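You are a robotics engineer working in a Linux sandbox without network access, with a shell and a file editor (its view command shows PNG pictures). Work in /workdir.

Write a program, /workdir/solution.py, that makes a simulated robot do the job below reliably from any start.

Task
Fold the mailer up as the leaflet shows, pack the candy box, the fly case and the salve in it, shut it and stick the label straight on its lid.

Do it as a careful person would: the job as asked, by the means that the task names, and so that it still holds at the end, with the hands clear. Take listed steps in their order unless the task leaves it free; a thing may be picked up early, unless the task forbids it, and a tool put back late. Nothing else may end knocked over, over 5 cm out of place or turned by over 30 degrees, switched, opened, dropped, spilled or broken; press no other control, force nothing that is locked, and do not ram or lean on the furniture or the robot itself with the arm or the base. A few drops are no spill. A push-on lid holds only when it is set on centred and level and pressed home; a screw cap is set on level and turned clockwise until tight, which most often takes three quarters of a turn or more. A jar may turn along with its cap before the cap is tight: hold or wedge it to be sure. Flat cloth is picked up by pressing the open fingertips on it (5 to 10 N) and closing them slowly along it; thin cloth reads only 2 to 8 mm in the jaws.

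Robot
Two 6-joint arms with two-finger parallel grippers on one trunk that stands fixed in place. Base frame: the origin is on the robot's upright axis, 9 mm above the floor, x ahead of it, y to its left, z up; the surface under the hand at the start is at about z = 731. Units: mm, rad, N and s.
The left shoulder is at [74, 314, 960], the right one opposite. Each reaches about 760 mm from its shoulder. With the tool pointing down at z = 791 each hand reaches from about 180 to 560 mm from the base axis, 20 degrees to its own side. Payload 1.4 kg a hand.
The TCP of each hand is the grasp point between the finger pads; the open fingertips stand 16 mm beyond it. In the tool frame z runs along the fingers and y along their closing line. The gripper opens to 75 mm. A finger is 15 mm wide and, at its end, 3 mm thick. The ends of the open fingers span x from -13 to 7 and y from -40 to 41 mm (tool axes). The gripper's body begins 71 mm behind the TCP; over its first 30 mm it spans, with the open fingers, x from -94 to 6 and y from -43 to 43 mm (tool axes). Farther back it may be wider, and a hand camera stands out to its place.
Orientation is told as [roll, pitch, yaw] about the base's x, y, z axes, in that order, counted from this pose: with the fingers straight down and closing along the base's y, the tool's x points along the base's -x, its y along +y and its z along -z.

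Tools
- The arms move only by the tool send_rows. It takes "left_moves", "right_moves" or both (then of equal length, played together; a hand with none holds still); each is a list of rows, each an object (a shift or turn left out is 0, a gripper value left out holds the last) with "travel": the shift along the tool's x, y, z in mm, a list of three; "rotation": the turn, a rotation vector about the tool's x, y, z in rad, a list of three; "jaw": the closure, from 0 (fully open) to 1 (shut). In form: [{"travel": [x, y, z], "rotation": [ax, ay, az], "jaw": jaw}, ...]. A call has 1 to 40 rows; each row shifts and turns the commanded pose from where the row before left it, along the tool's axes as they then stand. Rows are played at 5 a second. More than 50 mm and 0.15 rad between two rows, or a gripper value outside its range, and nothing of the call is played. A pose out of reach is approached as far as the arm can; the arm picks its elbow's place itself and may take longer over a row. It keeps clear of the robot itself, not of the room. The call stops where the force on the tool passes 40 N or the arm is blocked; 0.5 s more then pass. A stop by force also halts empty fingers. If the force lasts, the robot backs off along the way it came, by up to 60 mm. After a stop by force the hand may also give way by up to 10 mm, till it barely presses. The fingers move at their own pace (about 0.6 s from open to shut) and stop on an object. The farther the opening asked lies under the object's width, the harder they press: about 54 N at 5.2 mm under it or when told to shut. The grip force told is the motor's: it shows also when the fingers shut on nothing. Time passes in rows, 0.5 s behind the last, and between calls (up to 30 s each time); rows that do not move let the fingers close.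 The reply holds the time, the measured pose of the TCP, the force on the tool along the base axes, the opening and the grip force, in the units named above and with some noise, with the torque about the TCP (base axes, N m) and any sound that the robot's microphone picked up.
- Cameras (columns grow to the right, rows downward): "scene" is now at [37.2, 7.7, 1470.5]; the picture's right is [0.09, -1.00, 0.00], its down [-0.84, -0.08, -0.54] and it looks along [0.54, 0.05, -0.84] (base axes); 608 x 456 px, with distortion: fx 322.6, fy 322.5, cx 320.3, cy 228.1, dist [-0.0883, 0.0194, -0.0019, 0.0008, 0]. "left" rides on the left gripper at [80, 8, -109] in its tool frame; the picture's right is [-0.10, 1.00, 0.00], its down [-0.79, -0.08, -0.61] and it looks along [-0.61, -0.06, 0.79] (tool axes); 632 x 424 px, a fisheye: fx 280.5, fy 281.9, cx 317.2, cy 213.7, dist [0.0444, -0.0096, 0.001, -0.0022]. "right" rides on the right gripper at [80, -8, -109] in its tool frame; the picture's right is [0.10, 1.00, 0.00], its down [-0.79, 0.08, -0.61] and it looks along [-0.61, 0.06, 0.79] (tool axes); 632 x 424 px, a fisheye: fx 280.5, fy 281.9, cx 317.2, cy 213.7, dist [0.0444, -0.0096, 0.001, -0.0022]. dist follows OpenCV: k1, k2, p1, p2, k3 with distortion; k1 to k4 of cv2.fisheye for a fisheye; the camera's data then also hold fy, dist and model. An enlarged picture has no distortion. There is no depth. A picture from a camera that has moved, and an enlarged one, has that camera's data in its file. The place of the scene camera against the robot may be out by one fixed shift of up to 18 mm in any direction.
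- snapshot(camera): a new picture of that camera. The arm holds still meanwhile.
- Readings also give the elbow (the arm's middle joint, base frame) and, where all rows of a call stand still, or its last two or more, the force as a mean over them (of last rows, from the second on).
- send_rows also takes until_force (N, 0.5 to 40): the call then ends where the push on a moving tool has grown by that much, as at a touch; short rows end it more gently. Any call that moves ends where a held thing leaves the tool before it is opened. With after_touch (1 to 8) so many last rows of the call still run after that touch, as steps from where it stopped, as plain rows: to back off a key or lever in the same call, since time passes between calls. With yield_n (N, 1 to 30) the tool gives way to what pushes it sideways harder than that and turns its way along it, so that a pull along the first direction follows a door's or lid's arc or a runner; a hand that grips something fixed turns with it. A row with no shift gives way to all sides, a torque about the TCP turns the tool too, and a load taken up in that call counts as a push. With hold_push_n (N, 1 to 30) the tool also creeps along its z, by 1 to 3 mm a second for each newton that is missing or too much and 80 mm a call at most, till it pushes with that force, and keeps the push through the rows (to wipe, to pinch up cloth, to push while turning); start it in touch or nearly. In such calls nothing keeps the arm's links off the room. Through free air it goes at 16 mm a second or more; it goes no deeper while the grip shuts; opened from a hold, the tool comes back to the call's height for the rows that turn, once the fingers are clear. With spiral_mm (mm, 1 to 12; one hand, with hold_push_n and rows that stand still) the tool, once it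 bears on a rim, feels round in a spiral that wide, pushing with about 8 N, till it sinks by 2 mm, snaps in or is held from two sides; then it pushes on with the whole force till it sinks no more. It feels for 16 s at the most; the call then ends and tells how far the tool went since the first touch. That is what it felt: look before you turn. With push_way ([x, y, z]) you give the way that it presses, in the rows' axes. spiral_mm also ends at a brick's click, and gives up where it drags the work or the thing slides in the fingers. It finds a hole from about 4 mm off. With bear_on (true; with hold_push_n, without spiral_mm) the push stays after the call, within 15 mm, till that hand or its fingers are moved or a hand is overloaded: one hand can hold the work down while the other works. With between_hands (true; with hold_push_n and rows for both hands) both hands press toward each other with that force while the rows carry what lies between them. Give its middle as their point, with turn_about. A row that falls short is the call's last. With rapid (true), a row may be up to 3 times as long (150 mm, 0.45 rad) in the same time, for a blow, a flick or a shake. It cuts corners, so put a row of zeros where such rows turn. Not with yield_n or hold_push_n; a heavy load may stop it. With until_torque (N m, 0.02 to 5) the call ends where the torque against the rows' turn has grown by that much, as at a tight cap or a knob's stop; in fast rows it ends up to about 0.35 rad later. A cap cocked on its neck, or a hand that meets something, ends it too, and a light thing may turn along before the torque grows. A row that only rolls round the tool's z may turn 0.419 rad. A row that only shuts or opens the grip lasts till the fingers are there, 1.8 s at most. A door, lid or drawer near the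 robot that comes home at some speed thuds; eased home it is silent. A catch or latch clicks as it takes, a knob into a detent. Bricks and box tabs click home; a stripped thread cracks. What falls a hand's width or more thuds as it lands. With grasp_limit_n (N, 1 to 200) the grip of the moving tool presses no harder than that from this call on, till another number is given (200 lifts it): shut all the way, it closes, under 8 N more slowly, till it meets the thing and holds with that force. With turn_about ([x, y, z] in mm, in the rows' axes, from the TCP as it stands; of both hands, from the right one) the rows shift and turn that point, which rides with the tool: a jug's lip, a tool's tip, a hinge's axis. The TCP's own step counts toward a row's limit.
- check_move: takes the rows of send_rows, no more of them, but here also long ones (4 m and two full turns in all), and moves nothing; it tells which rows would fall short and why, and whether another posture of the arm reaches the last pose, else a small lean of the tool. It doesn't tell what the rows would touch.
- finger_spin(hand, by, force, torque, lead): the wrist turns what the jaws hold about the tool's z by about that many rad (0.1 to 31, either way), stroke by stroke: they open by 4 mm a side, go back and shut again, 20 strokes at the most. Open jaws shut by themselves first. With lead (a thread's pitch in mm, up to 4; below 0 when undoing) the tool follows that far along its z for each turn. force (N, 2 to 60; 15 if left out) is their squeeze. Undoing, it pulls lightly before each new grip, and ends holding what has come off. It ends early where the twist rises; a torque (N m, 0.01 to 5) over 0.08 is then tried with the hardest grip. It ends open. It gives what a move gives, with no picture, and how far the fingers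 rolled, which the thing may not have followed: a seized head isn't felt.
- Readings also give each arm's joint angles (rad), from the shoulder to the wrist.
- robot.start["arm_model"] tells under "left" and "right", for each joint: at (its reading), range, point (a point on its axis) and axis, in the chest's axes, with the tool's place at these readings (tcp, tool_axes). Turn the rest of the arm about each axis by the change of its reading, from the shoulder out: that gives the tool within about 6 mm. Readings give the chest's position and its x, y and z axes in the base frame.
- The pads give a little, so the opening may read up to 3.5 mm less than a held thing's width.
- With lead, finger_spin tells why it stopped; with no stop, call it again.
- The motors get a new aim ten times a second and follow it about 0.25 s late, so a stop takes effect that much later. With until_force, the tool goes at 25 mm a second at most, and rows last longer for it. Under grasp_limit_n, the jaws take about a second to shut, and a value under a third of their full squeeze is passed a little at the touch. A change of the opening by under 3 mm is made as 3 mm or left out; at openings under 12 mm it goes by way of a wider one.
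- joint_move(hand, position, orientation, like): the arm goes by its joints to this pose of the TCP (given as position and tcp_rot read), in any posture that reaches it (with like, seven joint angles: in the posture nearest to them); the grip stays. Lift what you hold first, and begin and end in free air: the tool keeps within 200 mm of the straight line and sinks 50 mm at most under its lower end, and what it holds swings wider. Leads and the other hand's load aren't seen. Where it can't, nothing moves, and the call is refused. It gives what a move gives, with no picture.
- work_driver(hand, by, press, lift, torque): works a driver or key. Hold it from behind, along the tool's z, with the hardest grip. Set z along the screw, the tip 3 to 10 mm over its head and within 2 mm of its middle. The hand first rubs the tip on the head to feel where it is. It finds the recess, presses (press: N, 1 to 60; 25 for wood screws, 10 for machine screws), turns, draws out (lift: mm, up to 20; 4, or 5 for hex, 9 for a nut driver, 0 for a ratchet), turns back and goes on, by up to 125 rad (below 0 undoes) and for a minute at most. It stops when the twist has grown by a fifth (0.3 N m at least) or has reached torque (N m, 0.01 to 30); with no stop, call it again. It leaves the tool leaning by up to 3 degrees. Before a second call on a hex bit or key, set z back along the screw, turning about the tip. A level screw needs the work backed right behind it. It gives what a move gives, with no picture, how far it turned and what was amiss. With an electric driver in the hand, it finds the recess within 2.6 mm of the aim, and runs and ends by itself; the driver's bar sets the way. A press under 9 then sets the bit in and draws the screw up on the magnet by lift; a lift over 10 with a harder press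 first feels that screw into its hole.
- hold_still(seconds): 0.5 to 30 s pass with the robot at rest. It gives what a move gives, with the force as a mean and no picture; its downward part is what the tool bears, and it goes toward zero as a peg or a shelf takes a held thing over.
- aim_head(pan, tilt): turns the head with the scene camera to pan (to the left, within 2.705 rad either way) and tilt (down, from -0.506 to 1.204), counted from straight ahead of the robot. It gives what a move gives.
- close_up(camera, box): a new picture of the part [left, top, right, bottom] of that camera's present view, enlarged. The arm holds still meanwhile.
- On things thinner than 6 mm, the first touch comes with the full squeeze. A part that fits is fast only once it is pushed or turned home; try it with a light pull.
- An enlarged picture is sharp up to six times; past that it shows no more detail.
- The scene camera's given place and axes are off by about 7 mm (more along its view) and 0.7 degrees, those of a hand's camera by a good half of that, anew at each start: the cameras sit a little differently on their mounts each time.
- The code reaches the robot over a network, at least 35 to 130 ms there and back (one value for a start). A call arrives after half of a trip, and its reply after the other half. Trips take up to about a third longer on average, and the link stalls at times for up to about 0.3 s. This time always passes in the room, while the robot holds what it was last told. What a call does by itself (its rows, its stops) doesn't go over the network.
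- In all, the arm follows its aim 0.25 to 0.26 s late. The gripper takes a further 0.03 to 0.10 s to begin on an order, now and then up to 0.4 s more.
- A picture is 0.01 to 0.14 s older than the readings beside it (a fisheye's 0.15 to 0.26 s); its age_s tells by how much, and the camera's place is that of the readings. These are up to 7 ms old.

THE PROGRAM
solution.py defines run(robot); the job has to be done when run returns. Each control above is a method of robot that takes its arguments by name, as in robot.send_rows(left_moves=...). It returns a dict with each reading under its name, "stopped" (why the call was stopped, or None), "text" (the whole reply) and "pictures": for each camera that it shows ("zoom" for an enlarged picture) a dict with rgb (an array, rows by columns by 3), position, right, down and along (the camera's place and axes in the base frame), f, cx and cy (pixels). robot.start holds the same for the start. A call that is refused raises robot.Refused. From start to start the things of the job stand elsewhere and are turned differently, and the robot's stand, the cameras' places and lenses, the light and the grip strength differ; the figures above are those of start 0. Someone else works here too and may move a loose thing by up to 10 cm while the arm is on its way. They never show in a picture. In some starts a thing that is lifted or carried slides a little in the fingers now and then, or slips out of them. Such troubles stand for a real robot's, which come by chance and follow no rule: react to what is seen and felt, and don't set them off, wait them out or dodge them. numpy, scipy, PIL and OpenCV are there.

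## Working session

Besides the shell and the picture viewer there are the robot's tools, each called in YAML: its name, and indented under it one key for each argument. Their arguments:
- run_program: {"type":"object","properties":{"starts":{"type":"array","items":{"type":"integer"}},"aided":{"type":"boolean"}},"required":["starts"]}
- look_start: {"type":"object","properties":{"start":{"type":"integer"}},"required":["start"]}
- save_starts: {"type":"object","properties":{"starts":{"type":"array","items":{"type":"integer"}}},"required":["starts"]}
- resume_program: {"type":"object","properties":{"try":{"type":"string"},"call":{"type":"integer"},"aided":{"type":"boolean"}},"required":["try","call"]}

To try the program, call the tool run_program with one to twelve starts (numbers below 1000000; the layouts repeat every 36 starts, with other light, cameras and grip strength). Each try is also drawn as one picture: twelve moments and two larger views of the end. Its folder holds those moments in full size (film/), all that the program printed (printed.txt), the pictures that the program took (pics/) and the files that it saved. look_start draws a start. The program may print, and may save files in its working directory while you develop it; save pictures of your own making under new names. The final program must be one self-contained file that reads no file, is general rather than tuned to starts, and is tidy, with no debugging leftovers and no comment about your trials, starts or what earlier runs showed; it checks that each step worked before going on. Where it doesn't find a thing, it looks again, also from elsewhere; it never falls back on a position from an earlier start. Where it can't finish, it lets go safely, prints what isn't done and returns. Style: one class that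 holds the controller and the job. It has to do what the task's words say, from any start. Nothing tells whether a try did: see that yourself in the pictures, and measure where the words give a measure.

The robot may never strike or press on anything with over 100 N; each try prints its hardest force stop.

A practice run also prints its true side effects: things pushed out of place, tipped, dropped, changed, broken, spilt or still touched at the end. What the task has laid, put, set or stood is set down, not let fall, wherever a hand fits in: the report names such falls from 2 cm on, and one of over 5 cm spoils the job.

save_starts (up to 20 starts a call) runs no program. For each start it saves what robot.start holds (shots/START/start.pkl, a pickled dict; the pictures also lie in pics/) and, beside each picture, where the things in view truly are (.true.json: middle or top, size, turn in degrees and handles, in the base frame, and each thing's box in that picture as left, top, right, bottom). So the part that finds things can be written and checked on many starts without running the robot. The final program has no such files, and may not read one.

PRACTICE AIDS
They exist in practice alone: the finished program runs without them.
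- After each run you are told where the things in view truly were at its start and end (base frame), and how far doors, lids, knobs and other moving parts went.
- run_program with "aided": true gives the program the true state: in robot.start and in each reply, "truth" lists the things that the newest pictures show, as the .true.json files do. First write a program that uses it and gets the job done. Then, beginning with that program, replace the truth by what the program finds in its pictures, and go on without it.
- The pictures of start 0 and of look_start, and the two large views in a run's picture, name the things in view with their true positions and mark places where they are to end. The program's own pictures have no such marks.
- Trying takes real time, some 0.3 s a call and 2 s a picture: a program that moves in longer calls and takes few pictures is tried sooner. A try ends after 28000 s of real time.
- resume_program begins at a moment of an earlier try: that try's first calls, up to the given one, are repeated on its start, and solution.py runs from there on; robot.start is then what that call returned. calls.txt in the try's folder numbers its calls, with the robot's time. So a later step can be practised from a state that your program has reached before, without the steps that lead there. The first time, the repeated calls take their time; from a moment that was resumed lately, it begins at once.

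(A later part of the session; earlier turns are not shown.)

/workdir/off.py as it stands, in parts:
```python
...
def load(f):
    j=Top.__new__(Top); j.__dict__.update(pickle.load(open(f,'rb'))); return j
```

```bash
cd /workdir && cat base.py vis.py
```

```text
import numpy as np
import cv2
from scipy.optimize import least_squares
from scipy.spatial.transform import Rotation as Rot

DOWN = np.diag([-1.0, 1.0, -1.0])
HANDS = ("left", "right")
TIP = 16.0


def unit(v):
    v = np.asarray(v, float)
    return v / np.linalg.norm(v, axis=-1, keepdims=True)


def turn(axis, degrees):
    return cv2.Rodrigues(unit(axis) * np.radians(degrees))[0]


def frame(place=(0, 0, 0), axes=None):
    T = np.eye(4)
    T[:3, 3] = place
    if axes is not None:
        T[:3, :3] = axes
    return T


def small(x):
    """The frame for a shift and a rotation vector."""
    return frame(x[:3], cv2.Rodrigues(np.array(x[3:6], float))[0])


def rotvec(R):
    return Rot.from_matrix(R[:3, :3]).as_rotvec()


def inv(T):
    return frame(-T[:3, :3].T @ T[:3, 3], T[:3, :3].T)


def put(T, points):
    return np.asarray(points, float) @ T[:3, :3].T + T[:3, 3]


def about(point, axis, degrees):
    R = turn(axis, degrees)
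    return frame(np.asarray(point, float) - R @ point, R)


def between(A, B, t):
    R = cv2.Rodrigues(rotvec(A[:3, :3].T @ B[:3, :3]) * t)[0]
    return frame(A[:3, 3] + t * (B[:3, 3] - A[:3, 3]), A[:3, :3] @ R)


def camera_frame(pic):
    return frame(pic["position"], Rot.from_matrix(np.array([pic["right"], pic["down"], pic["along"]]).T).as_matrix())


def project(pic, points):
    """Pixels of points that are given in the camera's frame."""
    x, y, z = np.moveaxis(np.asarray(points, float), -1, 0)
    k = pic.get("dist")
    if pic.get("model") == "fisheye":
        r = np.maximum(np.hypot(x, y), 1e-9)
        a = np.minimum(np.arctan2(r, z), 1.5)
        s = a * (1 + k[0] * a**2 + k[1] * a**4 + k[2] * a**6 + k[3] * a**8) / r
        u, v = x * s, y * s
    else:
        u, v = x / np.maximum(z, 1.0), y / np.maximum(z, 1.0)
        if k is not None:
            q = u * u + v * v
            s = 1 + k[0] * q + k[1] * q * q + k[4] * q**3
            u, v = (u * s + 2 * k[2] * u * v + k[3] * (q + 2 * u * u),
                    v * s + k[2] * (q + 2 * v * v) + 2 * k[3] * u * v)
    return np.stack([pic["cx"] + pic["f"] * u, pic["cy"] + pic.get("fy", pic["f"]) * v], -1)


def rays(pic, pixels):
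    """Unit rays in the camera's frame through pixels."""
    p = np.asarray(pixels, float).reshape(-1, 1, 2)
    K = np.array([[pic["f"], 0, pic["cx"]], [0, pic.get("fy", pic["f"]), pic["cy"]], [0, 0, 1]])
    k = np.array(pic.get("dist", np.zeros(5)), float)
    undo = cv2.fisheye.undistortPoints if pic.get("model") == "fisheye" else cv2.undistortPoints
    return unit(np.c_[undo(p, K, k)[:, 0], np.ones(len(p))])


def sample(image, pixels):
    p = np.asarray(pixels, np.float32)
    out = cv2.remap(image, p.reshape(-1, p.shape[-2], 2), None, cv2.INTER_LINEAR)
    return out.reshape(p.shape[:-1] + image.shape[2:])


JOINTS = [0, 1, 3, 4, 5, 6]


def arm_model(start, hand):
    m = start["arm_model"][hand]
    chest = np.array(start["chest position"])
    return dict(error=np.zeros((5, 6)), at=np.array(m["at"])[JOINTS], range=np.array(m["range"])[JOINTS],
                point=np.array(m["point"])[JOINTS] + chest, axis=unit(np.array(m["axis"])[JOINTS]),
                tool=frame(m["tcp"] + chest, Rot.from_matrix(np.array(m["tool_axes"]).T).as_matrix()))


def forward(arm, q):
    """The tool's frame, its Jacobian and the joints' places."""
    T = np.eye(4)
    axes, points = [], []
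    for p, a, angle in zip(arm["point"], arm["axis"], q - arm["at"]):
        axes.append(T[:3, :3] @ a)
        points.append(put(T, p))
        R = cv2.Rodrigues(a * angle)[0]
        T = T @ frame(p - R @ p, R)
    T = T @ arm["tool"]
    axes, points = np.array(axes), np.array(points)
    return T, np.vstack([np.cross(axes, T[:3, 3] - points).T, axes.T]), points


def weight_torques(T, J, points):
    """About what the arm's own weight puts on each joint, in N m."""
    masses = [(1, 1.5, points[1:3].mean(0)), (2, 1.0, points[2:4].mean(0)), (3, 0.45, points[4]),
              (4, 0.4, points[5]), (5, 0.7, put(T, [-40, 0, -90]))]
    torques = np.zeros(6)
    for last, mass, centre in masses:
        lever = centre - points
        torques[:last + 1] += 0.0098 * mass * (J[4] * lever[:, 0] - J[3] * lever[:, 1])[:last + 1]
    return torques


FLEX = np.array([1.5, 1.0, 1.5, 5, 5, 5]) / 1000
PLAY = 0.003


def true_tool(arm, q, push=None, error=None):
    """Where the tool really is at the motor angles q: base, joint zeros, sag and play corrected."""
    e = arm["error"] if error is None else error
    T, J, points = forward(arm, q)
    g = weight_torques(T, J, points)
    q = q + e[1] + e[2] * g + e[3] * np.tanh(g / 0.1)
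    if push is not None:
        load = -J[:3].T @ push / 1000
        q = q + FLEX * load + PLAY * (np.tanh((g + load) / 0.1) - np.tanh(g / 0.1))
    return small(e[0]) @ forward(arm, q)[0]


def inverse(arm, goal, q):
    """Joint angles near q for a tool frame, and by how much (mm) they miss it."""
    weight = np.array([1, 1, 1, 200, 200, 200.0])
    for _ in range(40):
        T, J, _ = forward(arm, q)
        miss = weight * np.r_[goal[:3, 3] - T[:3, 3], cv2.Rodrigues(goal[:3, :3] @ T[:3, :3].T)[0].ravel()]
        if np.linalg.norm(miss) < 0.05:
            break
        J = J * weight[:, None]
        step = np.linalg.solve(J.T @ J + 20 * np.eye(6), J.T @ miss)
        q = np.clip(q + step * min(1, 0.4 / np.abs(step).max()), *arm["range"].T)
    return q, float(np.linalg.norm(miss))


def string(a, b, radius, count):
    return np.c_[np.linspace(a, b, count), np.full(count, radius)]


HAND_BALLS = np.vstack([string([-44, 0, -100], [-44, 0, -166], 33, 4), string([-10, 0, -118], [65, 0, -118], 8, 6),
                        [[86, 0, -118, 20]], string([-3, 0, 8], [-8, 0, -60], 9, 6), string([-3, 0, 8], [-78, 0, -62], 9, 8)]
                       + [string([x, -33, -78], [x, 33, -78], 13, 4) for x in (-4, -30, -58, -84)])


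def arm_balls(arm, q):
    """Balls (x, y, z, radius) that fill the hand, the wrist and the forearm."""
    T, J, points = forward(arm, q)
    hub = put(T, [-44, 0, -166])
    out = unit(points[4] - hub)
    balls = np.vstack([np.c_[put(T, HAND_BALLS[:, :3]), HAND_BALLS[:, 3]], string(points[2], points[3], 45, 7),
                       string(hub + 40 * out, hub + 72 * out, 36, 2), string(points[3], hub + 40 * out, 38, 3)])
    balls[:, :3] = put(true_tool(arm, q) @ inv(T), balls[:, :3])
    return balls


def ball_gap(a, b):
    return float((np.linalg.norm(a[:, None, :3] - b[None, :, :3], axis=2) - a[:, None, 3] - b[None, :, 3]).min())
HALF_OUTLINE = [(-98.5, 0), (-100.5, 6.5), (-104.5, 10), (-109, 11.3), (-109, 90), (-107, 92), (-105.5, 113),
                (-91.5, 136.5), (-58.5, 136.5), (-55, 133), (-52.5, 135), (-52.5, 151.3), (-48.5, 152), (-45, 213.5),
                (45, 213.5), (48.5, 152), (52.5, 151.3), (52.5, 135), (55, 133), (58.5, 136.5), (91.5, 136.5),
                (105.5, 113), (107, 92), (111.5, 82.2), (116, 94.5), (124, 106), (133, 115), (146, 125), (156, 130),
                (185.5, 130), (202, 82.2), (209.1, 82.2), (209.5, 76.7), (241, 76.7), (248.5, 75.2), (255, 71),
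                (259.3, 64.5), (260.8, 56.7)]
OUTLINE = np.array(HALF_OUTLINE + [(x, -y) for x, y in HALF_OUTLINE[:0:-1]], float)


def along_edges(polygon, spacing=5.0):
    """Points on the longer edges of a clockwise polygon, with their outward normals."""
    points, normals = [], []
    for a, b in zip(polygon, np.roll(polygon, -1, 0)):
        length = np.linalg.norm(b - a)
        n = int((length - 2) / spacing)
        for t in (np.arange(n) + 1) / (n + 1):
            points.append([*(a + t * (b - a)), 0])
            normals.append([(a[1] - b[1]) / length, (b[0] - a[0]) / length, 0])
    return np.array(points), np.array(normals)


def greenness(pic):
    if "green" not in pic:
        rgb = cv2.GaussianBlur(pic["rgb"].astype(np.float32), (0, 0), 0.7)
        pic["green"] = (rgb[..., 1] - rgb[..., 0]) / (rgb[..., 1] + rgb[..., 0] + 20)
    return pic["green"]


def find_edges(pic, T, points, normals, reach):
    """Where green gives way to wood near the projected points: pixels, normals, which were found."""
    P = put(T, points)
    p = project(pic, P)
    t = unit(project(pic, put(T, points + np.cross(normals, [0, 0, 1]))) - p + 1e-9)
    n = np.c_[t[:, 1], -t[:, 0]]
    n *= np.sign(np.sum(n * (project(pic, put(T, points + normals)) - p), 1))[:, None]
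    s = np.arange(-reach - 3, reach + 3.1, 0.5)
    g = sample(greenness(pic), p[:, None] + s[:, None] * n[:, None])
    inside, outside = g[:, :-12], g[:, 12:]
    score = (g[:, 4:-8] - g[:, 8:-4]) * (inside > 0.06) * (outside < -0.025)
    k = np.argmax(score * (1 - 0.3 * np.abs(s[6:-6]) / reach), 1)
    i = np.arange(len(p))
    window = g[i[:, None], k[:, None] + np.arange(13)]
    share = (window - window[:, -1:]) / np.maximum(window[:, :1] - window[:, -1:], 1e-3)
    offset = s[k] + 0.5 * (np.clip(share, 0, 1).sum(1) - 0.5)
    return p + offset[:, None] * n, n, (score[i, k] > 0.05) & (unit(P)[:, 2] > 0.45)


def fit_outline(pic, T, reaches=(25, 15, 8, 4, 3)):
    """The flat blank's frame in the camera's, from a guess T; also how many edge points agree."""
    points, normals = along_edges(OUTLINE)
    points[:, 2] = np.where(np.sum((inv(T)[:3, 3] - points) * normals, 1) > 0, 0.0, 1.5)
    x = np.zeros(6)
    for reach in reaches:
        q, n, ok = find_edges(pic, small(x) @ T, points, normals, reach)

        def miss(x):
            d = np.sum((project(pic, put(small(x) @ T, points[ok])) - q[ok]) * n[ok], 1)
            return np.r_[d, x[:3] / 15, x[3:] / 0.08]
        fit = least_squares(miss, x, loss="cauchy", f_scale=reach / 4, x_scale=[1, 1, 1, .005, .005, .005])
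        x = fit.x
    return small(x) @ T, int(np.sum(np.abs(fit.fun[:-6]) < 1)), int(ok.sum())


def match_outline(pic, T, yaws, span):
    """A rough frame of the flat blank in the plane z = 0 of the frame T, as the camera has it."""
    cell = 5.0
    ticks = np.arange(-span - 300, span + 301, cell)
    x, y = np.meshgrid(ticks, ticks)
    P = put(T, np.dstack([x, y, 0 * x]))
    g = sample(greenness(pic), project(pic, P)) * (unit(P)[..., 2] > 0.5)
    seen = (g > 0.08).astype(np.float32) - (g < -0.04)
    best = (-np.inf, None)
    for yaw in yaws:
        R = turn([0, 0, 1], yaw)
        shape = np.zeros((121, 121), np.float32)
        cv2.fillPoly(shape, [np.round(OUTLINE @ R[:2, :2].T / cell + 60).astype(np.int32)], 1)
        shape = 2 * shape - cv2.dilate(shape, np.ones((13, 13)))
        _, score, _, (i, j) = cv2.minMaxLoc(cv2.matchTemplate(seen, shape, cv2.TM_CCORR))
        if score > best[0]:
            best = (score, frame([i * cell - span, j * cell - span, 0], R))
    return T @ best[1]
```

```bash
cd /workdir && cat ctl.py job.py dev.py mk.py dry.py last.sh
```

```text
FRICTION_LAG = np.array([4.5, 13, 9, 10, 8, 8]) / 1000
STIFFNESS = np.array([80, 80, 80, 10, 10, 10.0])
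SIDE = {"left": 1, "right": -1}
OTHER = {"left": "right", "right": "left"}
PARK = {h: frame([215, SIDE[h] * 400, 1000], DOWN) for h in HANDS}
ERROR_SPREAD = np.array([[20, 20, 20, .02, .02, .03], [.01, .02, .02, .04, .04, .08], [0, .001, .002, .006, .006, 0],
                         [0, 0, 0, .004, .004, .002], [4, 4, 4, .01, .01, .01]])


class Trouble(Exception):
    """A step that did not work."""


class Ctl:
    def __init__(self, robot):
        self.robot = robot
        self.state = robot.start
        self.arm = {h: arm_model(robot.start, h) for h in HANDS}
        self.sent = {h: self.reading(h) for h in HANDS}
        self.q = {h: self.motors(h) for h in HANDS}
        self.goal = dict(self.sent)
        self.box = np.eye(4)
        self.way = {h: np.zeros(6) for h in HANDS}
        self.trim = {h: np.zeros(6) for h in HANDS}
        self.push = {h: np.zeros(3) for h in HANDS}

    def reading(self, hand):
        R = Rot.from_euler("xyz", self.state[hand + "_tcp_rot"]).as_matrix()
        return frame(self.state[hand + "_position"], R @ DOWN)

    def motors(self, hand):
        return inverse(self.arm[hand], self.reading(hand), np.array(self.state[hand + "_joint angles"])[JOINTS])[0]

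    def tool(self, hand):
        return true_tool(self.arm[hand], self.motors(hand), -np.array(self.state[hand + "_wrist_force"]) * self.push[hand].any())

    def solve(self, hand, goal, q, push=None):
        """Motor angles that bring the real tool to goal, and the miss in mm."""
        arm = self.arm[hand]
        for _ in range(4):
            before = q
            q, miss = inverse(arm, goal @ inv(true_tool(arm, q, push)) @ forward(arm, q)[0], q)
            if np.abs(q - before).max() < 0.02:
                break
        return q, miss

    def move(self, paths, speed=150, jaw=None, push=None, rest=0, **options):
        """Lead the hands along their lists of frames, together. push: the force (N) to end with."""
        paths = {h: p if isinstance(p, list) else [p] for h, p in paths.items()}
        jaw, push = jaw or {}, push or {}
        legs = max([len(p) for p in paths.values()] + [1])
        for h in [*jaw, *push]:
            paths.setdefault(h, [self.goal[h]] * legs)
        forces = {h: np.broadcast_to(push.get(h, (0, 0, 0)), (legs, 3)) @ self.box[:3, :3].T for h in paths}
        plan, gap = {h: [] for h in paths}, 99
        for leg in range(legs):
            gaps = [inv(self.goal[h]) @ path[leg] for h, path in paths.items()]
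            count = 1 + int(max(max(np.linalg.norm(D[:3, 3]) / (speed / 5),
                                    np.linalg.norm(rotvec(D)) / min(0.12, speed / 400)) for D in gaps))
            for h, path in paths.items():
                first, force = self.goal[h], self.push[h]
                for t in np.arange(1, count + 1) / count:
                    self.goal[h] = between(first, path[leg], t)
                    self.push[h] = force + t * (forces[h][leg] - force)
                    q, miss = self.solve(h, self.goal[h], self.q[h], self.push[h])
                    if miss > 2:
                        print("   reach", h, round(miss), q.round(2))
                    self.way[h] = np.clip(self.way[h] + (q - self.q[h]) / 0.003, -1, 1)
                    self.trim[h] *= np.exp(-np.abs(q - self.q[h]) / 0.05)
                    self.q[h] = q
                    plan[h].append(self.aim(h))
                gap = min(gap, ball_gap(*[arm_balls(self.arm[h], self.q[h]) for h in HANDS]))
        if gap < 12:
            print("   gap", round(gap))
        self.play(plan, jaw, rest, **options)

    def aim(self, hand):
        """The pose to command so that the motors come to self.q, against friction and the wanted push."""
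        arm, q = self.arm[hand], self.q[hand]
        give = forward(arm, q)[1][:3].T @ self.push[hand] / 1000 / STIFFNESS
        return forward(arm, np.clip(q + FRICTION_LAG * self.way[hand] + self.trim[hand] + give, *arm["range"].T))[0]

    def play(self, plan, jaw, rest=0, **options):
        rows = {h: [] for h in plan}
        for poses in zip(*plan.values()):
            gaps = [inv(self.sent[h]) @ T for h, T in zip(plan, poses)]
            parts = 1 + int(max(max(np.linalg.norm(D[:3, 3]) / 49, np.linalg.norm(rotvec(D)) / 0.148) for D in gaps))
            for h, T in zip(plan, poses):
                for left in range(parts, 0, -1):
                    step = between(self.sent[h], T, 1 / left)
                    D, self.sent[h] = inv(self.sent[h]) @ step, step
                    rows[h].append({"travel": D[:3, 3].tolist(), "rotation": rotvec(D).tolist()})
        for h, opening in jaw.items():
            rows[h][0]["jaw"] = float(np.clip(1 - opening / 75, 0, 1))
        rows = {h + "_moves": r + [{}] * rest for h, r in rows.items()}
        for i in range(0, len(next(iter(rows.values()))), 40):
            self.state = self.robot.send_rows(**{key: r[i:i + 40] for key, r in rows.items()}, **options)
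            for l in self.state['text'].split('\n'):
                if not l.startswith(('left_','right_','left joints','right joints','clock','chest','head')): print('  !',l)
            if self.state["stopped"]:
                raise Trouble("a move was stopped: %s" % self.state["stopped"])

    def settle(self, *hands, within=1.2):
        """Take out what friction has left between the goal and the tool, in free air."""
        for _ in range(4):
            off = [h for h in hands if np.linalg.norm(self.tool(h)[:3, 3] - self.goal[h][:3, 3]) > within]
            if not off:
                return
            for h in off:
                gap = self.q[h] - self.motors(h)
                back = (gap * self.way[h] < 0) & (np.abs(gap) > 0.0015)
                self.trim[h] = np.where(back, 0, self.trim[h] + 0.8 * gap)
                self.way[h] = np.where(back, 0.8 * np.sign(gap), self.way[h])
            self.play({h: [self.aim(h)] for h in off}, {})

    def at(self, point, axes, tip=(0, 0, TIP)):
        """The tool frame with these axes that has its point tip at point, both in the mailer's frame."""
        return self.box @ frame(point, axes) @ frame(-np.array(tip, float))

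    def joint_move(self, hand, pose):
        angles = Rot.from_matrix(pose[:3, :3] @ DOWN).as_euler("xyz")
        self.state = self.robot.joint_move(hand=hand, position=pose[:3, 3].tolist(), orientation=angles.tolist(),
                                           like=self.state[hand + "_joint angles"])
        self.sent[hand] = pose
        self.q[hand] = inverse(self.arm[hand], pose, self.motors(hand))[0]
        self.goal[hand] = true_tool(self.arm[hand], self.q[hand])

    def look(self, point, radius):
        """An enlarged picture of the head's camera round a point; pic["T"] maps the world into it."""
        P = put(self.scene["T"], point)
        u, v = project(self.scene, P)
        half = max(radius * self.scene["f"] / P[2], 38)
        height, width = self.scene["rgb"].shape[:2]
        box = np.clip([u - half * 4 / 3, v - half, u + half * 4 / 3, v + half], 0, [width, height] * 2)
        self.last = self.robot.close_up(camera="scene", box=[int(b) for b in box])
        pic = dict(self.last["pictures"]["zoom"])
        pic["T"] = inv(self.level @ camera_frame(pic))
        return pic

    def find_blank(self):
        self.move({h: [frame([215, self.goal[h][1, 3], 1000], DOWN), PARK[h]] for h in HANDS}, speed=220)
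        for h in HANDS:
            self.joint_move(h, frame([0, 0, 15]) @ PARK[h])
        self.state = self.robot.aim_head(pan=0.08, tilt=1.05)
        self.scene = dict(self.robot.snapshot(camera="scene")["pictures"]["scene"])
        self.level = np.eye(4)
        C = camera_frame(self.scene)
        self.scene["T"] = inv(C)
        rough = C @ match_outline(self.scene, inv(C) @ frame([420, 0, 741]), range(0, 360, 5), 300)
        pic = self.look(put(rough, [50, 0, 0]), 240)
        T, good, _ = fit_outline(pic, pic["T"] @ rough)
        box = inv(pic["T"]) @ T
        self.box = frame(box[:3, 3], turn([0, 0, 1], heading(box)))
        self.level = self.box @ inv(box)
        self.scene["T"] = inv(self.level @ C)
        print('blank', self.box[:3, 3], heading(box), good)

    def fingertips(self, pics):
        """The pixels of the two open fingertips: the top ends of what looks alike in all the pictures."""
        pic = pics[0]
        tint = np.std([greenness(p) for p in pics], 0) + np.mean([np.abs(greenness(p) - np.median(greenness(p)[360:400, 280:360])) for p in pics], 0)
        tips = []
        for u, v in project(pic, put(inv(pic["mount"]), FINGERTIPS)):
            du, dv = np.meshgrid(np.arange(-30, 30, 0.25), np.arange(-25, 45, 0.25))
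            patch = sample(tint, np.dstack([u + du, v + dv]))
            dark = patch < (np.percentile(patch[-60:], 15) + np.median(patch[:100, 80:160])) / 2
            _, labels, stats, _ = cv2.connectedComponentsWithStats(dark.astype(np.uint8))
            finger = labels == 1 + np.argmax(stats[1:, 4])
            top = dv[finger].min()
            tips.append([u + du[finger & (dv < top + 2.5)].mean(), v + top])
        return np.array(tips)

    def calibrate(self, hand):
        """Find the arm's errors from views of the flat blank through the hand's own camera."""
        arm, s = self.arm[hand], SIDE[hand]
        views, pics = [], []
        shift = np.eye(4)
        centre = put(self.box, [40, 0, 0])
        for yaw, inward, forward_, dx, dy, height in CALIBRATION_VIEWS:
            R = turn([1, 0, 0], -s * inward) @ turn([0, 1, 0], -forward_) @ turn([0, 0, 1], -s * yaw) @ DOWN
            for nearer in (0, 40, 80, 120, 160):
                place = centre + [dx, s * dy, height]
                goal = frame(place + nearer * unit((arm["point"][0] - place) * [1, 1, 0]), R)
                if self.solve(hand, goal, self.q[hand])[1] < 1:
                    break
            else:
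                continue
            self.move({hand: goal}, speed=220, rest=1)
            pic = dict(self.robot.snapshot(camera=hand)["pictures"][hand])
            C = camera_frame(pic)
            pic["mount"] = inv(self.reading(hand)) @ C
            pics.append(pic)
            guess = inv(C) @ shift @ self.box
            T, good, found = fit_outline(pic, match_outline(pic, guess, range(-9, 10, 3), 60))
            print(hand, good, found)
            if good > 70 and good > 0.85 * found:
                views.append((self.motors(hand), self.box @ inv(T)))
        mount = between(pics[0]["mount"], pics[-1]["mount"], 0.5)
        tips = self.fingertips(pics)

        def miss(x):
            e = x.reshape(5, 6) * ERROR_SPREAD
            K = mount @ small(e[4])
            out = [x * 0.6, (project(pic, put(inv(K), FINGERTIPS)) - tips).ravel() * 1.5]
            for q, C in views:
                E = K @ inv(C) @ true_tool(arm, q, error=e)
                out += [E[:3, 3], rotvec(E) * 200]
            return np.concatenate(out)
        fit = least_squares(miss, np.zeros(30), loss="soft_l1", f_scale=1.5, max_nfev=25)
        arm["error"] = fit.x.reshape(5, 6) * ERROR_SPREAD
        arm["mount"] = mount @ small(arm["error"][4])
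        print(hand, 'cal', fit.fun[30:34].round(1), fit.fun[34:].reshape(-1, 6).std(0).round(2), '\n', fit.x.reshape(5, 6).round(1))
        self.goal[hand] = true_tool(arm, self.q[hand])
        self.move({hand: PARK[hand]}, speed=220)


def lean(yaw=0.0, left=0.0, ahead=0.0):
    """Tool axes: fingers down, turned by yaw, then swung to point to the left and ahead (degrees)."""
    return turn([1, 0, 0], left) @ turn([0, 1, 0], -ahead) @ turn([0, 0, 1], yaw) @ DOWN


def heading(T):
    return float(np.degrees(np.arctan2(T[1, 0], T[0, 0])))


FINGERTIPS = [[6.5, -39.3, 16], [6.5, 39.3, 16]]
CALIBRATION_VIEWS = [(0, 0, 0, -50, 30, 170), (-35, 20, 10, -60, 100, 130), (-10, 42, 0, -60, 150, 125),
                     (15, 35, 25, -130, 80, 125), (20, 0, 30, -160, 0, 125), (45, 10, 5, -60, -20, 125),
                     (60, -8, -8, -10, 130, 125), (90, 28, 0, -30, 170, 125), (90, 10, 30, -110, 60, 125),
                     (130, 25, 15, -20, 90, 140)]
def polar(hinge, angle, r, off=0.0):
    """(outward, up) of a point r along a flap at this angle, off behind its inner face."""
    c, s = np.cos(np.radians(angle)), np.sin(np.radians(angle))
    return hinge + r * c + off * s, 1.5 + r * s - off * c


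def across(x, angle):
    """The fold about a crease that runs across the mailer at x."""
    return about([x, 0, 0], [0, -np.sign(x), 0], angle)


def alongside(y, angle):
    return about([0, y, 0], [np.sign(y), 0, 0], angle)


def steps(a, b, step=15):
    return np.linspace(a, b, 2 + int(abs(b - a) / step))[1:]


class Job(Ctl):
    def pose(self, hand, point, tilt=(0, 0, 0), tip=(0, 0, TIP)):
        """A tool frame, written for the left hand and mirrored for the right. tilt: yaw, inward, ahead."""
        s = SIDE[hand]
        return self.at(np.multiply(point, [1, s, 1]), lean(-s * tilt[0], -s * tilt[1], tilt[2]), np.multiply(tip, [1, s, 1]))

    def go(self, hand, points, tilt=(0, 0, 0), tip=(0, 0, TIP), speed=120, push=(0, 0, 0), jaw=None, rest=0, **options):
        points = np.atleast_2d(points)
        tilts = np.broadcast_to(tilt, points.shape)
        self.move({hand: [self.pose(hand, p, t, tip) for p, t in zip(points, tilts)]}, speed,
                  None if jaw is None else {hand: jaw}, {hand: np.multiply(push, [1, SIDE[hand], 1])}, rest, **options)

    def wait(self, seconds):
        self.state = self.robot.hold_still(seconds=seconds)

    def press(self, hand, x, y, tilt, force=20):
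        self.go(hand, [(x, y, 30), (x, y, 7)], tilt, jaw=0)
        self.go(hand, [(x, y, 1.5)] * 3, tilt, speed=20, push=[(0, 0, -4), (0, 0, -force / 2), (0, 0, -force)])

    def lift_edge(self, hand, x, hinge, length, ahead=0):
        tilt, tip = (0, 0, ahead), (0, -3, TIP)
        edge = hinge + length
        self.go(hand, [(x, edge + 5, 25), (x, edge + 4.5, 6)], tilt, tip, 80, jaw=0)
        self.go(hand, (x, edge + 3.5, -0.5), tilt, tip, 20, (0, 0, -1)); self.rep(hand, 'down')
        self.go(hand, (x, edge, -0.5), tilt, tip, 6, (0, -7, 0)); self.rep(hand, 'edge')
        angles = [10, 22, 36, 50]
        self.go(hand, [(x, *polar(hinge, a, length, 2)) for a in angles], tilt, tip, 50,
                [(0, *np.subtract(polar(0, a, -6.5, -min(2.5, a / 6)), (0, 1.5))) for a in angles], rest=6)
        self.rep(hand, 'up'); self.see('up', 130)
        self.go(hand, [(x, *polar(hinge, 50, length + d, 2)) for d in (0, 20)], tilt, tip, 60)

    def fold_flap(self, hand, x, hinge, length, angle, ahead=0, hold=0, force=2.5):
        tilt, tip = (0, 0, ahead), (0, -3, TIP)
        path = [(x, hinge + length + 8, 25), (x, hinge + length + 5, 5)]
        path += [(x, y, max(z - 16, 5)) for y, z in (polar(hinge, a, length, 3) for a in (20, 35, 50, 65))]
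        angles = steps(70, angle)
        path += [(x, *polar(hinge, a, length - 13, 3)) for a in angles]
        push = [(0, 0, 0)] * 3 + [(0, -force / 2, 0)] * 3
        push += [(0, -force * np.sin(np.radians(a)), force * np.cos(np.radians(a))) for a in angles]
        self.go(hand, path, tilt, tip, 70, push, rest=5 * hold)

    def sweep(self, hand, place, angles, tilt, tip=(0, 0, TIP), force=0.0, speed=70, **options):
        """Lead the tip through place(angle), pushing along its way."""
        ahead = np.sign(angles[-1] - angles[0])
        pushes = [force * unit(np.subtract(place(a + ahead), place(a))) for a in angles]
        self.go(hand, [place(a) for a in angles], tilt, tip, speed, pushes, **options)
import pickle, time, base64, traceback
from PIL import Image
np.set_printoptions(precision=1,suppress=True,linewidth=200)
SHORT={'mailer front wall':'F','mailer back wall':'B','mailer lid':'lid','mailer tuck flap':'tuck'}
for _a,_b in (('left','L'),('right','R')):
    SHORT.update({f'mailer {_a} front ear':_b+'fe',f'mailer {_a} back ear':_b+'be',f'mailer {_a} outer wall':_b+'o',f'mailer {_a} wall top':_b+'t',f'mailer {_a} inner wall':_b+'i',f'mailer {_a} lid wing':_b+'w'})
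class Count:
    def __init__(s,robot,n): s.r=robot; s.n=n; s.start=robot.start; s.Refused=robot.Refused
    def __getattr__(s,k):
        def f(**kw):
            s.n+=1; return getattr(s.r,k)(**kw)
        return f
class Dev(Top):
    def save(s,name):
        d={k:v for k,v in s.__dict__.items() if k not in('robot','last')}
        d['scene']={k:v for k,v in s.scene.items() if k not in('green',)}; d['scene']['rgb']=np.zeros((456,608,0),np.uint8); d['n']=s.robot.n
        pickle.dump(d,open(name+'.state','wb')); print('SAVED',name,'call',s.robot.n)
    def see(s,tag,r=190,at=(30,0,30)):
        pic=s.look(put(s.box,at),r); Image.fromarray(pic['rgb']).save('v_%03d_%s.png'%(s.robot.n,tag))
        s.truth={t['name']:t for t in s.last.get('truth',[])}; m=s.truth.get('mailer',{})
        print('[%s] t=%.0f'%(tag,s.state['clock']),m.get('centre'),m.get('yaw'),m.get('tilt'),' '.join('%s=%.0f'%(v,s.truth[k]['now']) for k,v in SHORT.items() if k in s.truth and abs(s.truth[k]['now'])>0.6))
        return pic
    def cam(s,h,tag):
        Image.fromarray(s.robot.snapshot(camera=h)['pictures'][h]['rgb']).save('v_%03d_%s.png'%(s.robot.n,tag))
    def rep(s,h,tag='',off=(0,0,16)):
        print('  ',tag,h,'tip',put(inv(s.box)@s.tool(h),off),'goal',put(inv(s.box)@s.goal[h],off),'F',np.array(s.state[h+'_wrist_force']),'w',s.state[h+'_gripper_width'],'dq',(1000*(s.motors(h)-inverse(s.arm[h],s.sent[h],s.q[h])[0])).round())
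def run(robot):
    if STATE:
        j=Dev.__new__(Dev); j.__dict__.update(pickle.loads(base64.b64decode(STATE))); j.robot=Count(robot,j.n)
    else: j=Dev(Count(robot,0))
    try: exp(j)
    except Exception: traceback.print_exc(); print(traceback.format_exc()); j.see('err')
    print(' '*3000)
def retrue(s):
    s.see('true'); t=s.truth; m=t['mailer']
    T=frame(m['centre'],turn([0,0,1],m['yaw']+90))
    if not hasattr(s,'W'): s.W=W0
    s.box=s.W@T; s.box[2,3]=(s.W@frame([0,0,Z0]))[2,3]
Dev.retrue=retrue
W0=np.array([[0.99998, 0.00614, 0.0, -0.74218], [-0.00614, 0.99998, 0.0, -3.4522], [0.0, 0.0, 1.0, 5.99303], [0.0, 0.0, 0.0, 1.0]]); Z0=750
import sys,base64,glob,pickle,os
# mk.py exp.py [statefile]
st=''
if len(sys.argv)>2:
    f=sys.argv[2]
    if not os.path.exists(f): f=sorted(glob.glob(f'runs/*{"_start"+sys.argv[3] if len(sys.argv)>3 else ""}/{f}.state'))[-1]
    b=open(f,'rb').read(); st=base64.b64encode(b).decode(); print('resume',f,'call',pickle.loads(b)['n'])
parts=[open(f).read() for f in ('base.py','vis.py','ctl.py')]
parts.append(open('job.py').read()+'\nTop=Job\n' if os.path.exists('job.py') else 'Top=Ctl\n')
open('solution.py','w').write('\n\n'.join(parts)+f'\nSTATE={st!r}\n'+open('dev.py').read()+open(sys.argv[1]).read())
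# dry.py e.py state : run exp offline, no robot (reach and gap warnings)
import sys
exec(open('off.py').read())
class T9(dict):
    def __missing__(s,k): return {'now':50}
class Dry(Top):
    truth=T9()
    def play(s,plan,jaw,rest=0,**k): s.rows=getattr(s,'rows',0)+len(next(iter(plan.values())))+3
    def rep(s,h,tag='',*a): print('  ',tag,h,s.q[h],'gap %.0f'%ball_gap(*[arm_balls(s.arm[h], s.q[h]) for h in HANDS]))
    def see(s,tag,*a): print('[%s]'%tag)
    def cam(s,*a): pass
    def save(s,*a): pass
    def settle(s,*a,**k): pass
    def tool(s,h): return s.goal[h]
    def retrue(s,*a): pass
class Rb:
    def __getattr__(s,k): return lambda **kw: j.state
Top=Dry
j=load(sys.argv[2]); j.truth=T9(); j.robot=Rb()
exec(open(sys.argv[1]).read()); exp(j); print('time',j.rows/5)
#!/bin/bash
# last.sh [cols] [width]: print newest run's output, montage of v_ pictures into a.png
d=$(ls -d runs/* | tail -1); echo $d; grep -v '^ *$' $d/printed.txt | cut -c1-260
ls $d/v_*.png >/dev/null 2>&1 && python3 mont.py ${1:-3} ${2:-480} $d/v_*.png
```

```bash
cd /workdir && cat e.py off.py mont.py; ls runs; ls start0/pics shots/1 shots/1/pics; nproc; free -g; python3 -c "import mujoco" 
```

```text
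def exp(j):
    L,R='left','right'
    # flatten front ear
    ear=lambda a: put(across(-51.5,17)@alongside(90,a),(-80,122,4))
    j.go(L,[(-72,80,75),ear(115)],jaw=0)
    j.sweep(L,ear,steps(100,-20),(0,0,0),force=2,rest=15); j.rep(L); j.see('flat',130)
    j.go(L,(-70,110,80)); j.see('rel',130)
    g=lambda a: put(across(51.5,a),(85,91.5,20))
    j.go(L,[g(17)+(0,8,55),g(17)+(0,8,0)],(0,0,0),jaw=60)
    j.go(L,g(17),(0,0,0),speed=15,jaw=0,rest=5,grasp_limit_n=15); j.rep(L,'pinch'); j.see('pinch',130)
    an=steps(17,92,8)
    j.sweep(L,g,an,[(0,0,50*(a-17)/75) for a in an],force=5,speed=40,rest=15); j.rep(L,'pull'); j.see('pull',130)
    j.go(L,g(85),(0,0,50)); j.go(L,g(85)+(0,8,0),(0,0,50),jaw=60,grasp_limit_n=200); j.see('open',130)
    j.go(L,g(85)+(-40,8,45),(0,0,40)); j.see('rel',130)
    j.save('b')
    B=j.truth['mailer back wall']['now']
    ear=lambda a: put(across(51.5,B)@alongside(90,a),(76,122,4))
    j.go(L,[ear(115)+(-20,0,40),ear(115)],(0,0,25),jaw=0)
    j.sweep(L,ear,steps(100,-30),(0,0,25),force=2,rest=15); j.rep(L); j.see('flat',130)
    j.go(L,(20,120,90),(0,0,25)); j.see('rel',200)
    j.save('a')
import os,pickle,glob
for f in ('base.py','vis.py','ctl.py'): exec(open(f).read())
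Top=Ctl
if os.path.exists('job.py'): exec(open('job.py').read()); Top=Job
np.set_printoptions(precision=2,suppress=True,linewidth=200)
def load(f):
    j=Top.__new__(Top); j.__dict__.update(pickle.load(open(f,'rb'))); return j
import sys
from PIL import Image
def mont(fs,cols=3,out='/workdir/a.png',w=608):
    ims=[Image.open(f).convert('RGB') for f in fs]
    h=int(w*0.75)
    im=Image.new('RGB',(w*cols,h*((len(ims)+cols-1)//cols)))
    for i,x in enumerate(ims):
        s=min(w/x.width,h/x.height); im.paste(x.resize((int(x.width*s),int(x.height*s)),Image.LANCZOS),(w*(i%cols),h*(i//cols)))
    im.save(out)
if __name__=='__main__': mont(sys.argv[3:],int(sys.argv[1]),w=int(sys.argv[2]))
003_start6
004_start6
005_start1
005_start4
005_start9
006_start1
007_start1
008_start1
009_start1
010_start1
011_start1
012_start1
013_start1
014_start1
015_start1
016_start1
017_start1
018_start1
019_start1
020_start1
021_start1
022_start1
023_start1
024_start1
025_start1
shots/1:
pics
start.pkl

shots/1/pics:
000_left.json
000_left.png
000_left.true.json
000_right.json
000_right.png
000_right.true.json
000_scene.json
000_scene.png
000_scene.true.json

start0/pics:
000_left.json
000_left.png
000_right.json
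000_right.png
000_scene.json
000_scene.png
2
               total        used        free      shared  buff/cache   available
Mem:               3           0           3           0           0           3
Swap:              0           0           0
```

```bash
cd /workdir && python3 - <<'E'
import json
d=json.load(open('shots/1/pics/000_scene.true.json'))
print(type(d))
for t in (d if isinstance(d,list) else d.get('things',d)):
    print(t)
E
```

```text
<class 'dict'>
{'name': 'mailer', 'centre': [334.0, -14.0, 750.0], 'size': [186.0, 103.0, 3.0], 'yaw': -82.0, 'tilt': 0, 'foot_top_z': [749.0, 752.0], 'box': [294, 246, 384, 297]}
{'name': 'candy box', 'centre': [303.0, 291.0, 757.0], 'size': [80.0, 48.0, 17.0], 'yaw': 119.0, 'tilt': 0, 'foot_top_z': [749.0, 766.0], 'box': [176, 258, 219, 293]}
{'name': 'mailer inside', 'top': [338.0, -13.0, 752.0], 'size': [142.0, 76.0], 'yaw': -82.0}
{'name': 'fly case', 'centre': [405.0, 400.0, 757.0], 'size': [95.0, 36.0, 17.0], 'yaw': 48.0, 'tilt': 0, 'foot_top_z': [749.0, 766.0], 'box': [152, 215, 180, 250]}
{'name': 'salve', 'centre': [405.0, 266.0, 757.0], 'size': [49.0, 49.0, 17.0], 'yaw': -130.0, 'tilt': 0, 'foot_top_z': [749.0, 766.0], 'box': [206, 223, 229, 245]}
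{'name': 'label', 'centre': [383.0, -327.0, 824.0], 'size': [60.0, 75.0, 0.0], 'yaw': -67.0, 'tilt': 0, 'foot_top_z': [824.0, 825.0], 'box': [468, 223, 511, 262]}
{'name': 'mailer front wall', 'centre': [255.0, -25.0, 750.0], 'moves': 'turns', 'axis': [-0.14, 0.99, 0.0], 'pivot': [283.0, -21.0, 750.0], 'now': 0.0, 'shut_open': [90.0, 0.0], 'box': [298, 289, 388, 323]}
{'name': 'mailer left inner wall', 'centre': [307.0, 170.0, 750.0], 'handles': [[304.0, 191.0, 750.0]], 'moves': 'turns', 'axis': [0.99, 0.14, 0.0], 'pivot': [311.0, 142.0, 750.0], 'now': -0.0, 'shut_open': [90.0, 0.0], 'box': [238, 256, 266, 299]}
{'name': 'mailer right front ear', 'centre': [272.0, -137.0, 750.0], 'handles': [[278.0, -153.0, 750.0]], 'moves': 'turns', 'axis': [-0.99, -0.14, 0.0], 'pivot': [267.0, -115.0, 750.0], 'now': -0.0, 'shut_open': [90.0, 0.0], 'box': [383, 289, 408, 315]}
{'name': 'mailer left wall top', 'centre': [312.0, 139.0, 750.0], 'moves': 'turns', 'axis': [0.99, 0.14, 0.0], 'pivot': [312.0, 136.0, 750.0], 'now': -0.0, 'shut_open': [90.0, 0.0], 'box': [265, 255, 269, 298]}
{'name': 'mailer right outer wall', 'centre': [352.0, -135.0, 750.0], 'moves': 'turns', 'axis': [-0.99, -0.14, 0.0], 'pivot': [348.0, -106.0, 750.0], 'now': -0.0, 'shut_open': [90.0, 0.0], 'box': [376, 245, 411, 289]}
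{'name': 'mailer left outer wall', 'centre': [317.0, 107.0, 750.0], 'moves': 'turns', 'axis': [0.99, 0.14, 0.0], 'pivot': [321.0, 78.0, 750.0], 'now': -0.0, 'shut_open': [90.0, 0.0], 'box': [268, 252, 297, 300]}
{'name': 'mailer right wall top', 'centre': [356.0, -167.0, 750.0], 'moves': 'turns', 'axis': [-0.99, -0.14, 0.0], 'pivot': [356.0, -164.0, 750.0], 'now': -0.0, 'shut_open': [90.0, 0.0], 'box': [403, 253, 414, 285]}
{'name': 'mailer left front ear', 'centre': [240.0, 86.0, 750.0], 'handles': [[241.0, 103.0, 750.0]], 'moves': 'turns', 'axis': [0.99, 0.14, 0.0], 'pivot': [241.0, 63.0, 750.0], 'now': -0.0, 'shut_open': [90.0, 0.0], 'box': [276, 297, 300, 323]}
{'name': 'mailer left back ear', 'centre': [396.0, 109.0, 750.0], 'handles': [[390.0, 125.0, 750.0]], 'moves': 'turns', 'axis': [0.99, 0.14, 0.0], 'pivot': [402.0, 87.0, 750.0], 'now': 0.0, 'shut_open': [90.0, 0.0], 'box': [274, 231, 296, 253]}
{'name': 'mailer back wall', 'centre': [414.0, -2.0, 750.0], 'moves': 'turns', 'axis': [0.14, -0.99, 0.0], 'pivot': [385.0, -7.0, 750.0], 'now': -0.0, 'shut_open': [90.0, 0.0], 'box': [294, 225, 375, 252]}
```

View /workdir/start0/pics/000_scene.png

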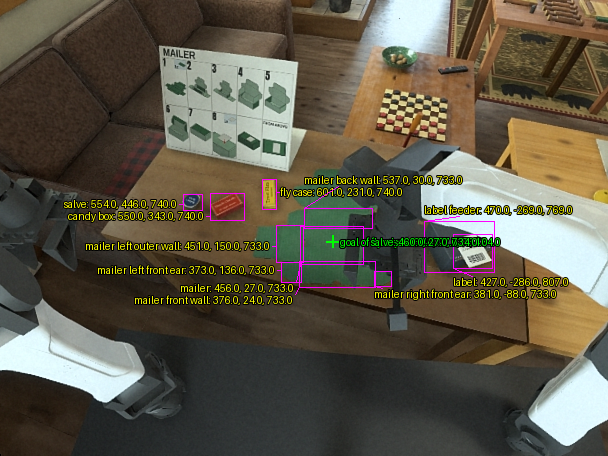

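```bash
cd /workdir && python3 -m pip list 2>/dev/null | head -60; ls pics; ls runs/025_start1 runs/025_start1/film; which gcc g++ cc
```

```text
runs/025_start1:
a.state
b.state
calls.txt
film
film.png
pics
printed.txt
solution.py
v_157_flat.png
v_159_rel.png
v_162_pinch.png
v_164_pull.png
v_167_open.png
v_169_rel.png
v_172_flat.png
v_174_rel.png

runs/025_start1/film:
00_138s.png
01_146s.png
02_155s.png
03_165s.png
04_173s.png
05_183s.png
06_193s.png
07_206s.png
08_218s.png
09_232s.png
10_244s.png
11_246s.pngwhich: no gcc in (/usr/local/sbin:/usr/local/bin:/usr/sbin:/usr/bin:/sbin:/bin)
which: no g++ in (/usr/local/sbin:/usr/local/bin:/usr/sbin:/usr/bin:/sbin:/bin)
which: no cc in (/usr/local/sbin:/usr/local/bin:/usr/sbin:/usr/bin:/sbin:/bin)
```

```bash
cd /workdir && cat top.py summ.py; python3 -c "
from PIL import Image
for i in range(3): print(Image.open(f'm{i}.png').size)"
```

```text
exec(open('base.py').read()); exec(open('vis.py').read())
import pickle,json
from PIL import Image
ims=[]
for s in range(36):
    st=pickle.load(open(f'shots/{s}/start.pkl','rb')); pic=st['pictures']['scene']
    m=json.load(open(f'shots/{s}/pics/000_scene.true.json'))['things'][0]
    x,y=np.meshgrid(np.arange(900,50,-5.),np.arange(750,-650,-5.),indexing='ij')
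    o=sample(pic['rgb'],project(pic,put(inv(camera_frame(pic)),np.dstack([x,y,0*x+m['foot_top_z'][0]])))).copy()
    for X in range(100,900,100): cv2.line(o,(147,(900-X)//5),(153,(900-X)//5),(255,255,0))
    cv2.putText(o,str(s),(3,15),0,.6,(255,255,255),2); ims.append(o)
Image.fromarray(np.vstack([np.hstack(ims[i:i+6]) for i in range(0,36,6)])).save('a.png')
import json,glob,pickle
for s in range(36):
    T={}
    for c in ['scene','left','right']:
        for t in json.load(open(f'shots/{s}/pics/000_{c}.true.json'))['things']: T[t['name']]=t
    st=pickle.load(open(f'shots/{s}/start.pkl','rb'))
    print(s, 'L',st['left_position'],'R',st['right_position'], st['head pan, tilt'])
    for n,t in T.items():
        if 'size' in t and 'centre' in t: print('    ',n,t['centre'],t['size'],t['yaw'],t['foot_top_z'])
(1824, 1824)
(1824, 1824)
(1824, 1824)
```

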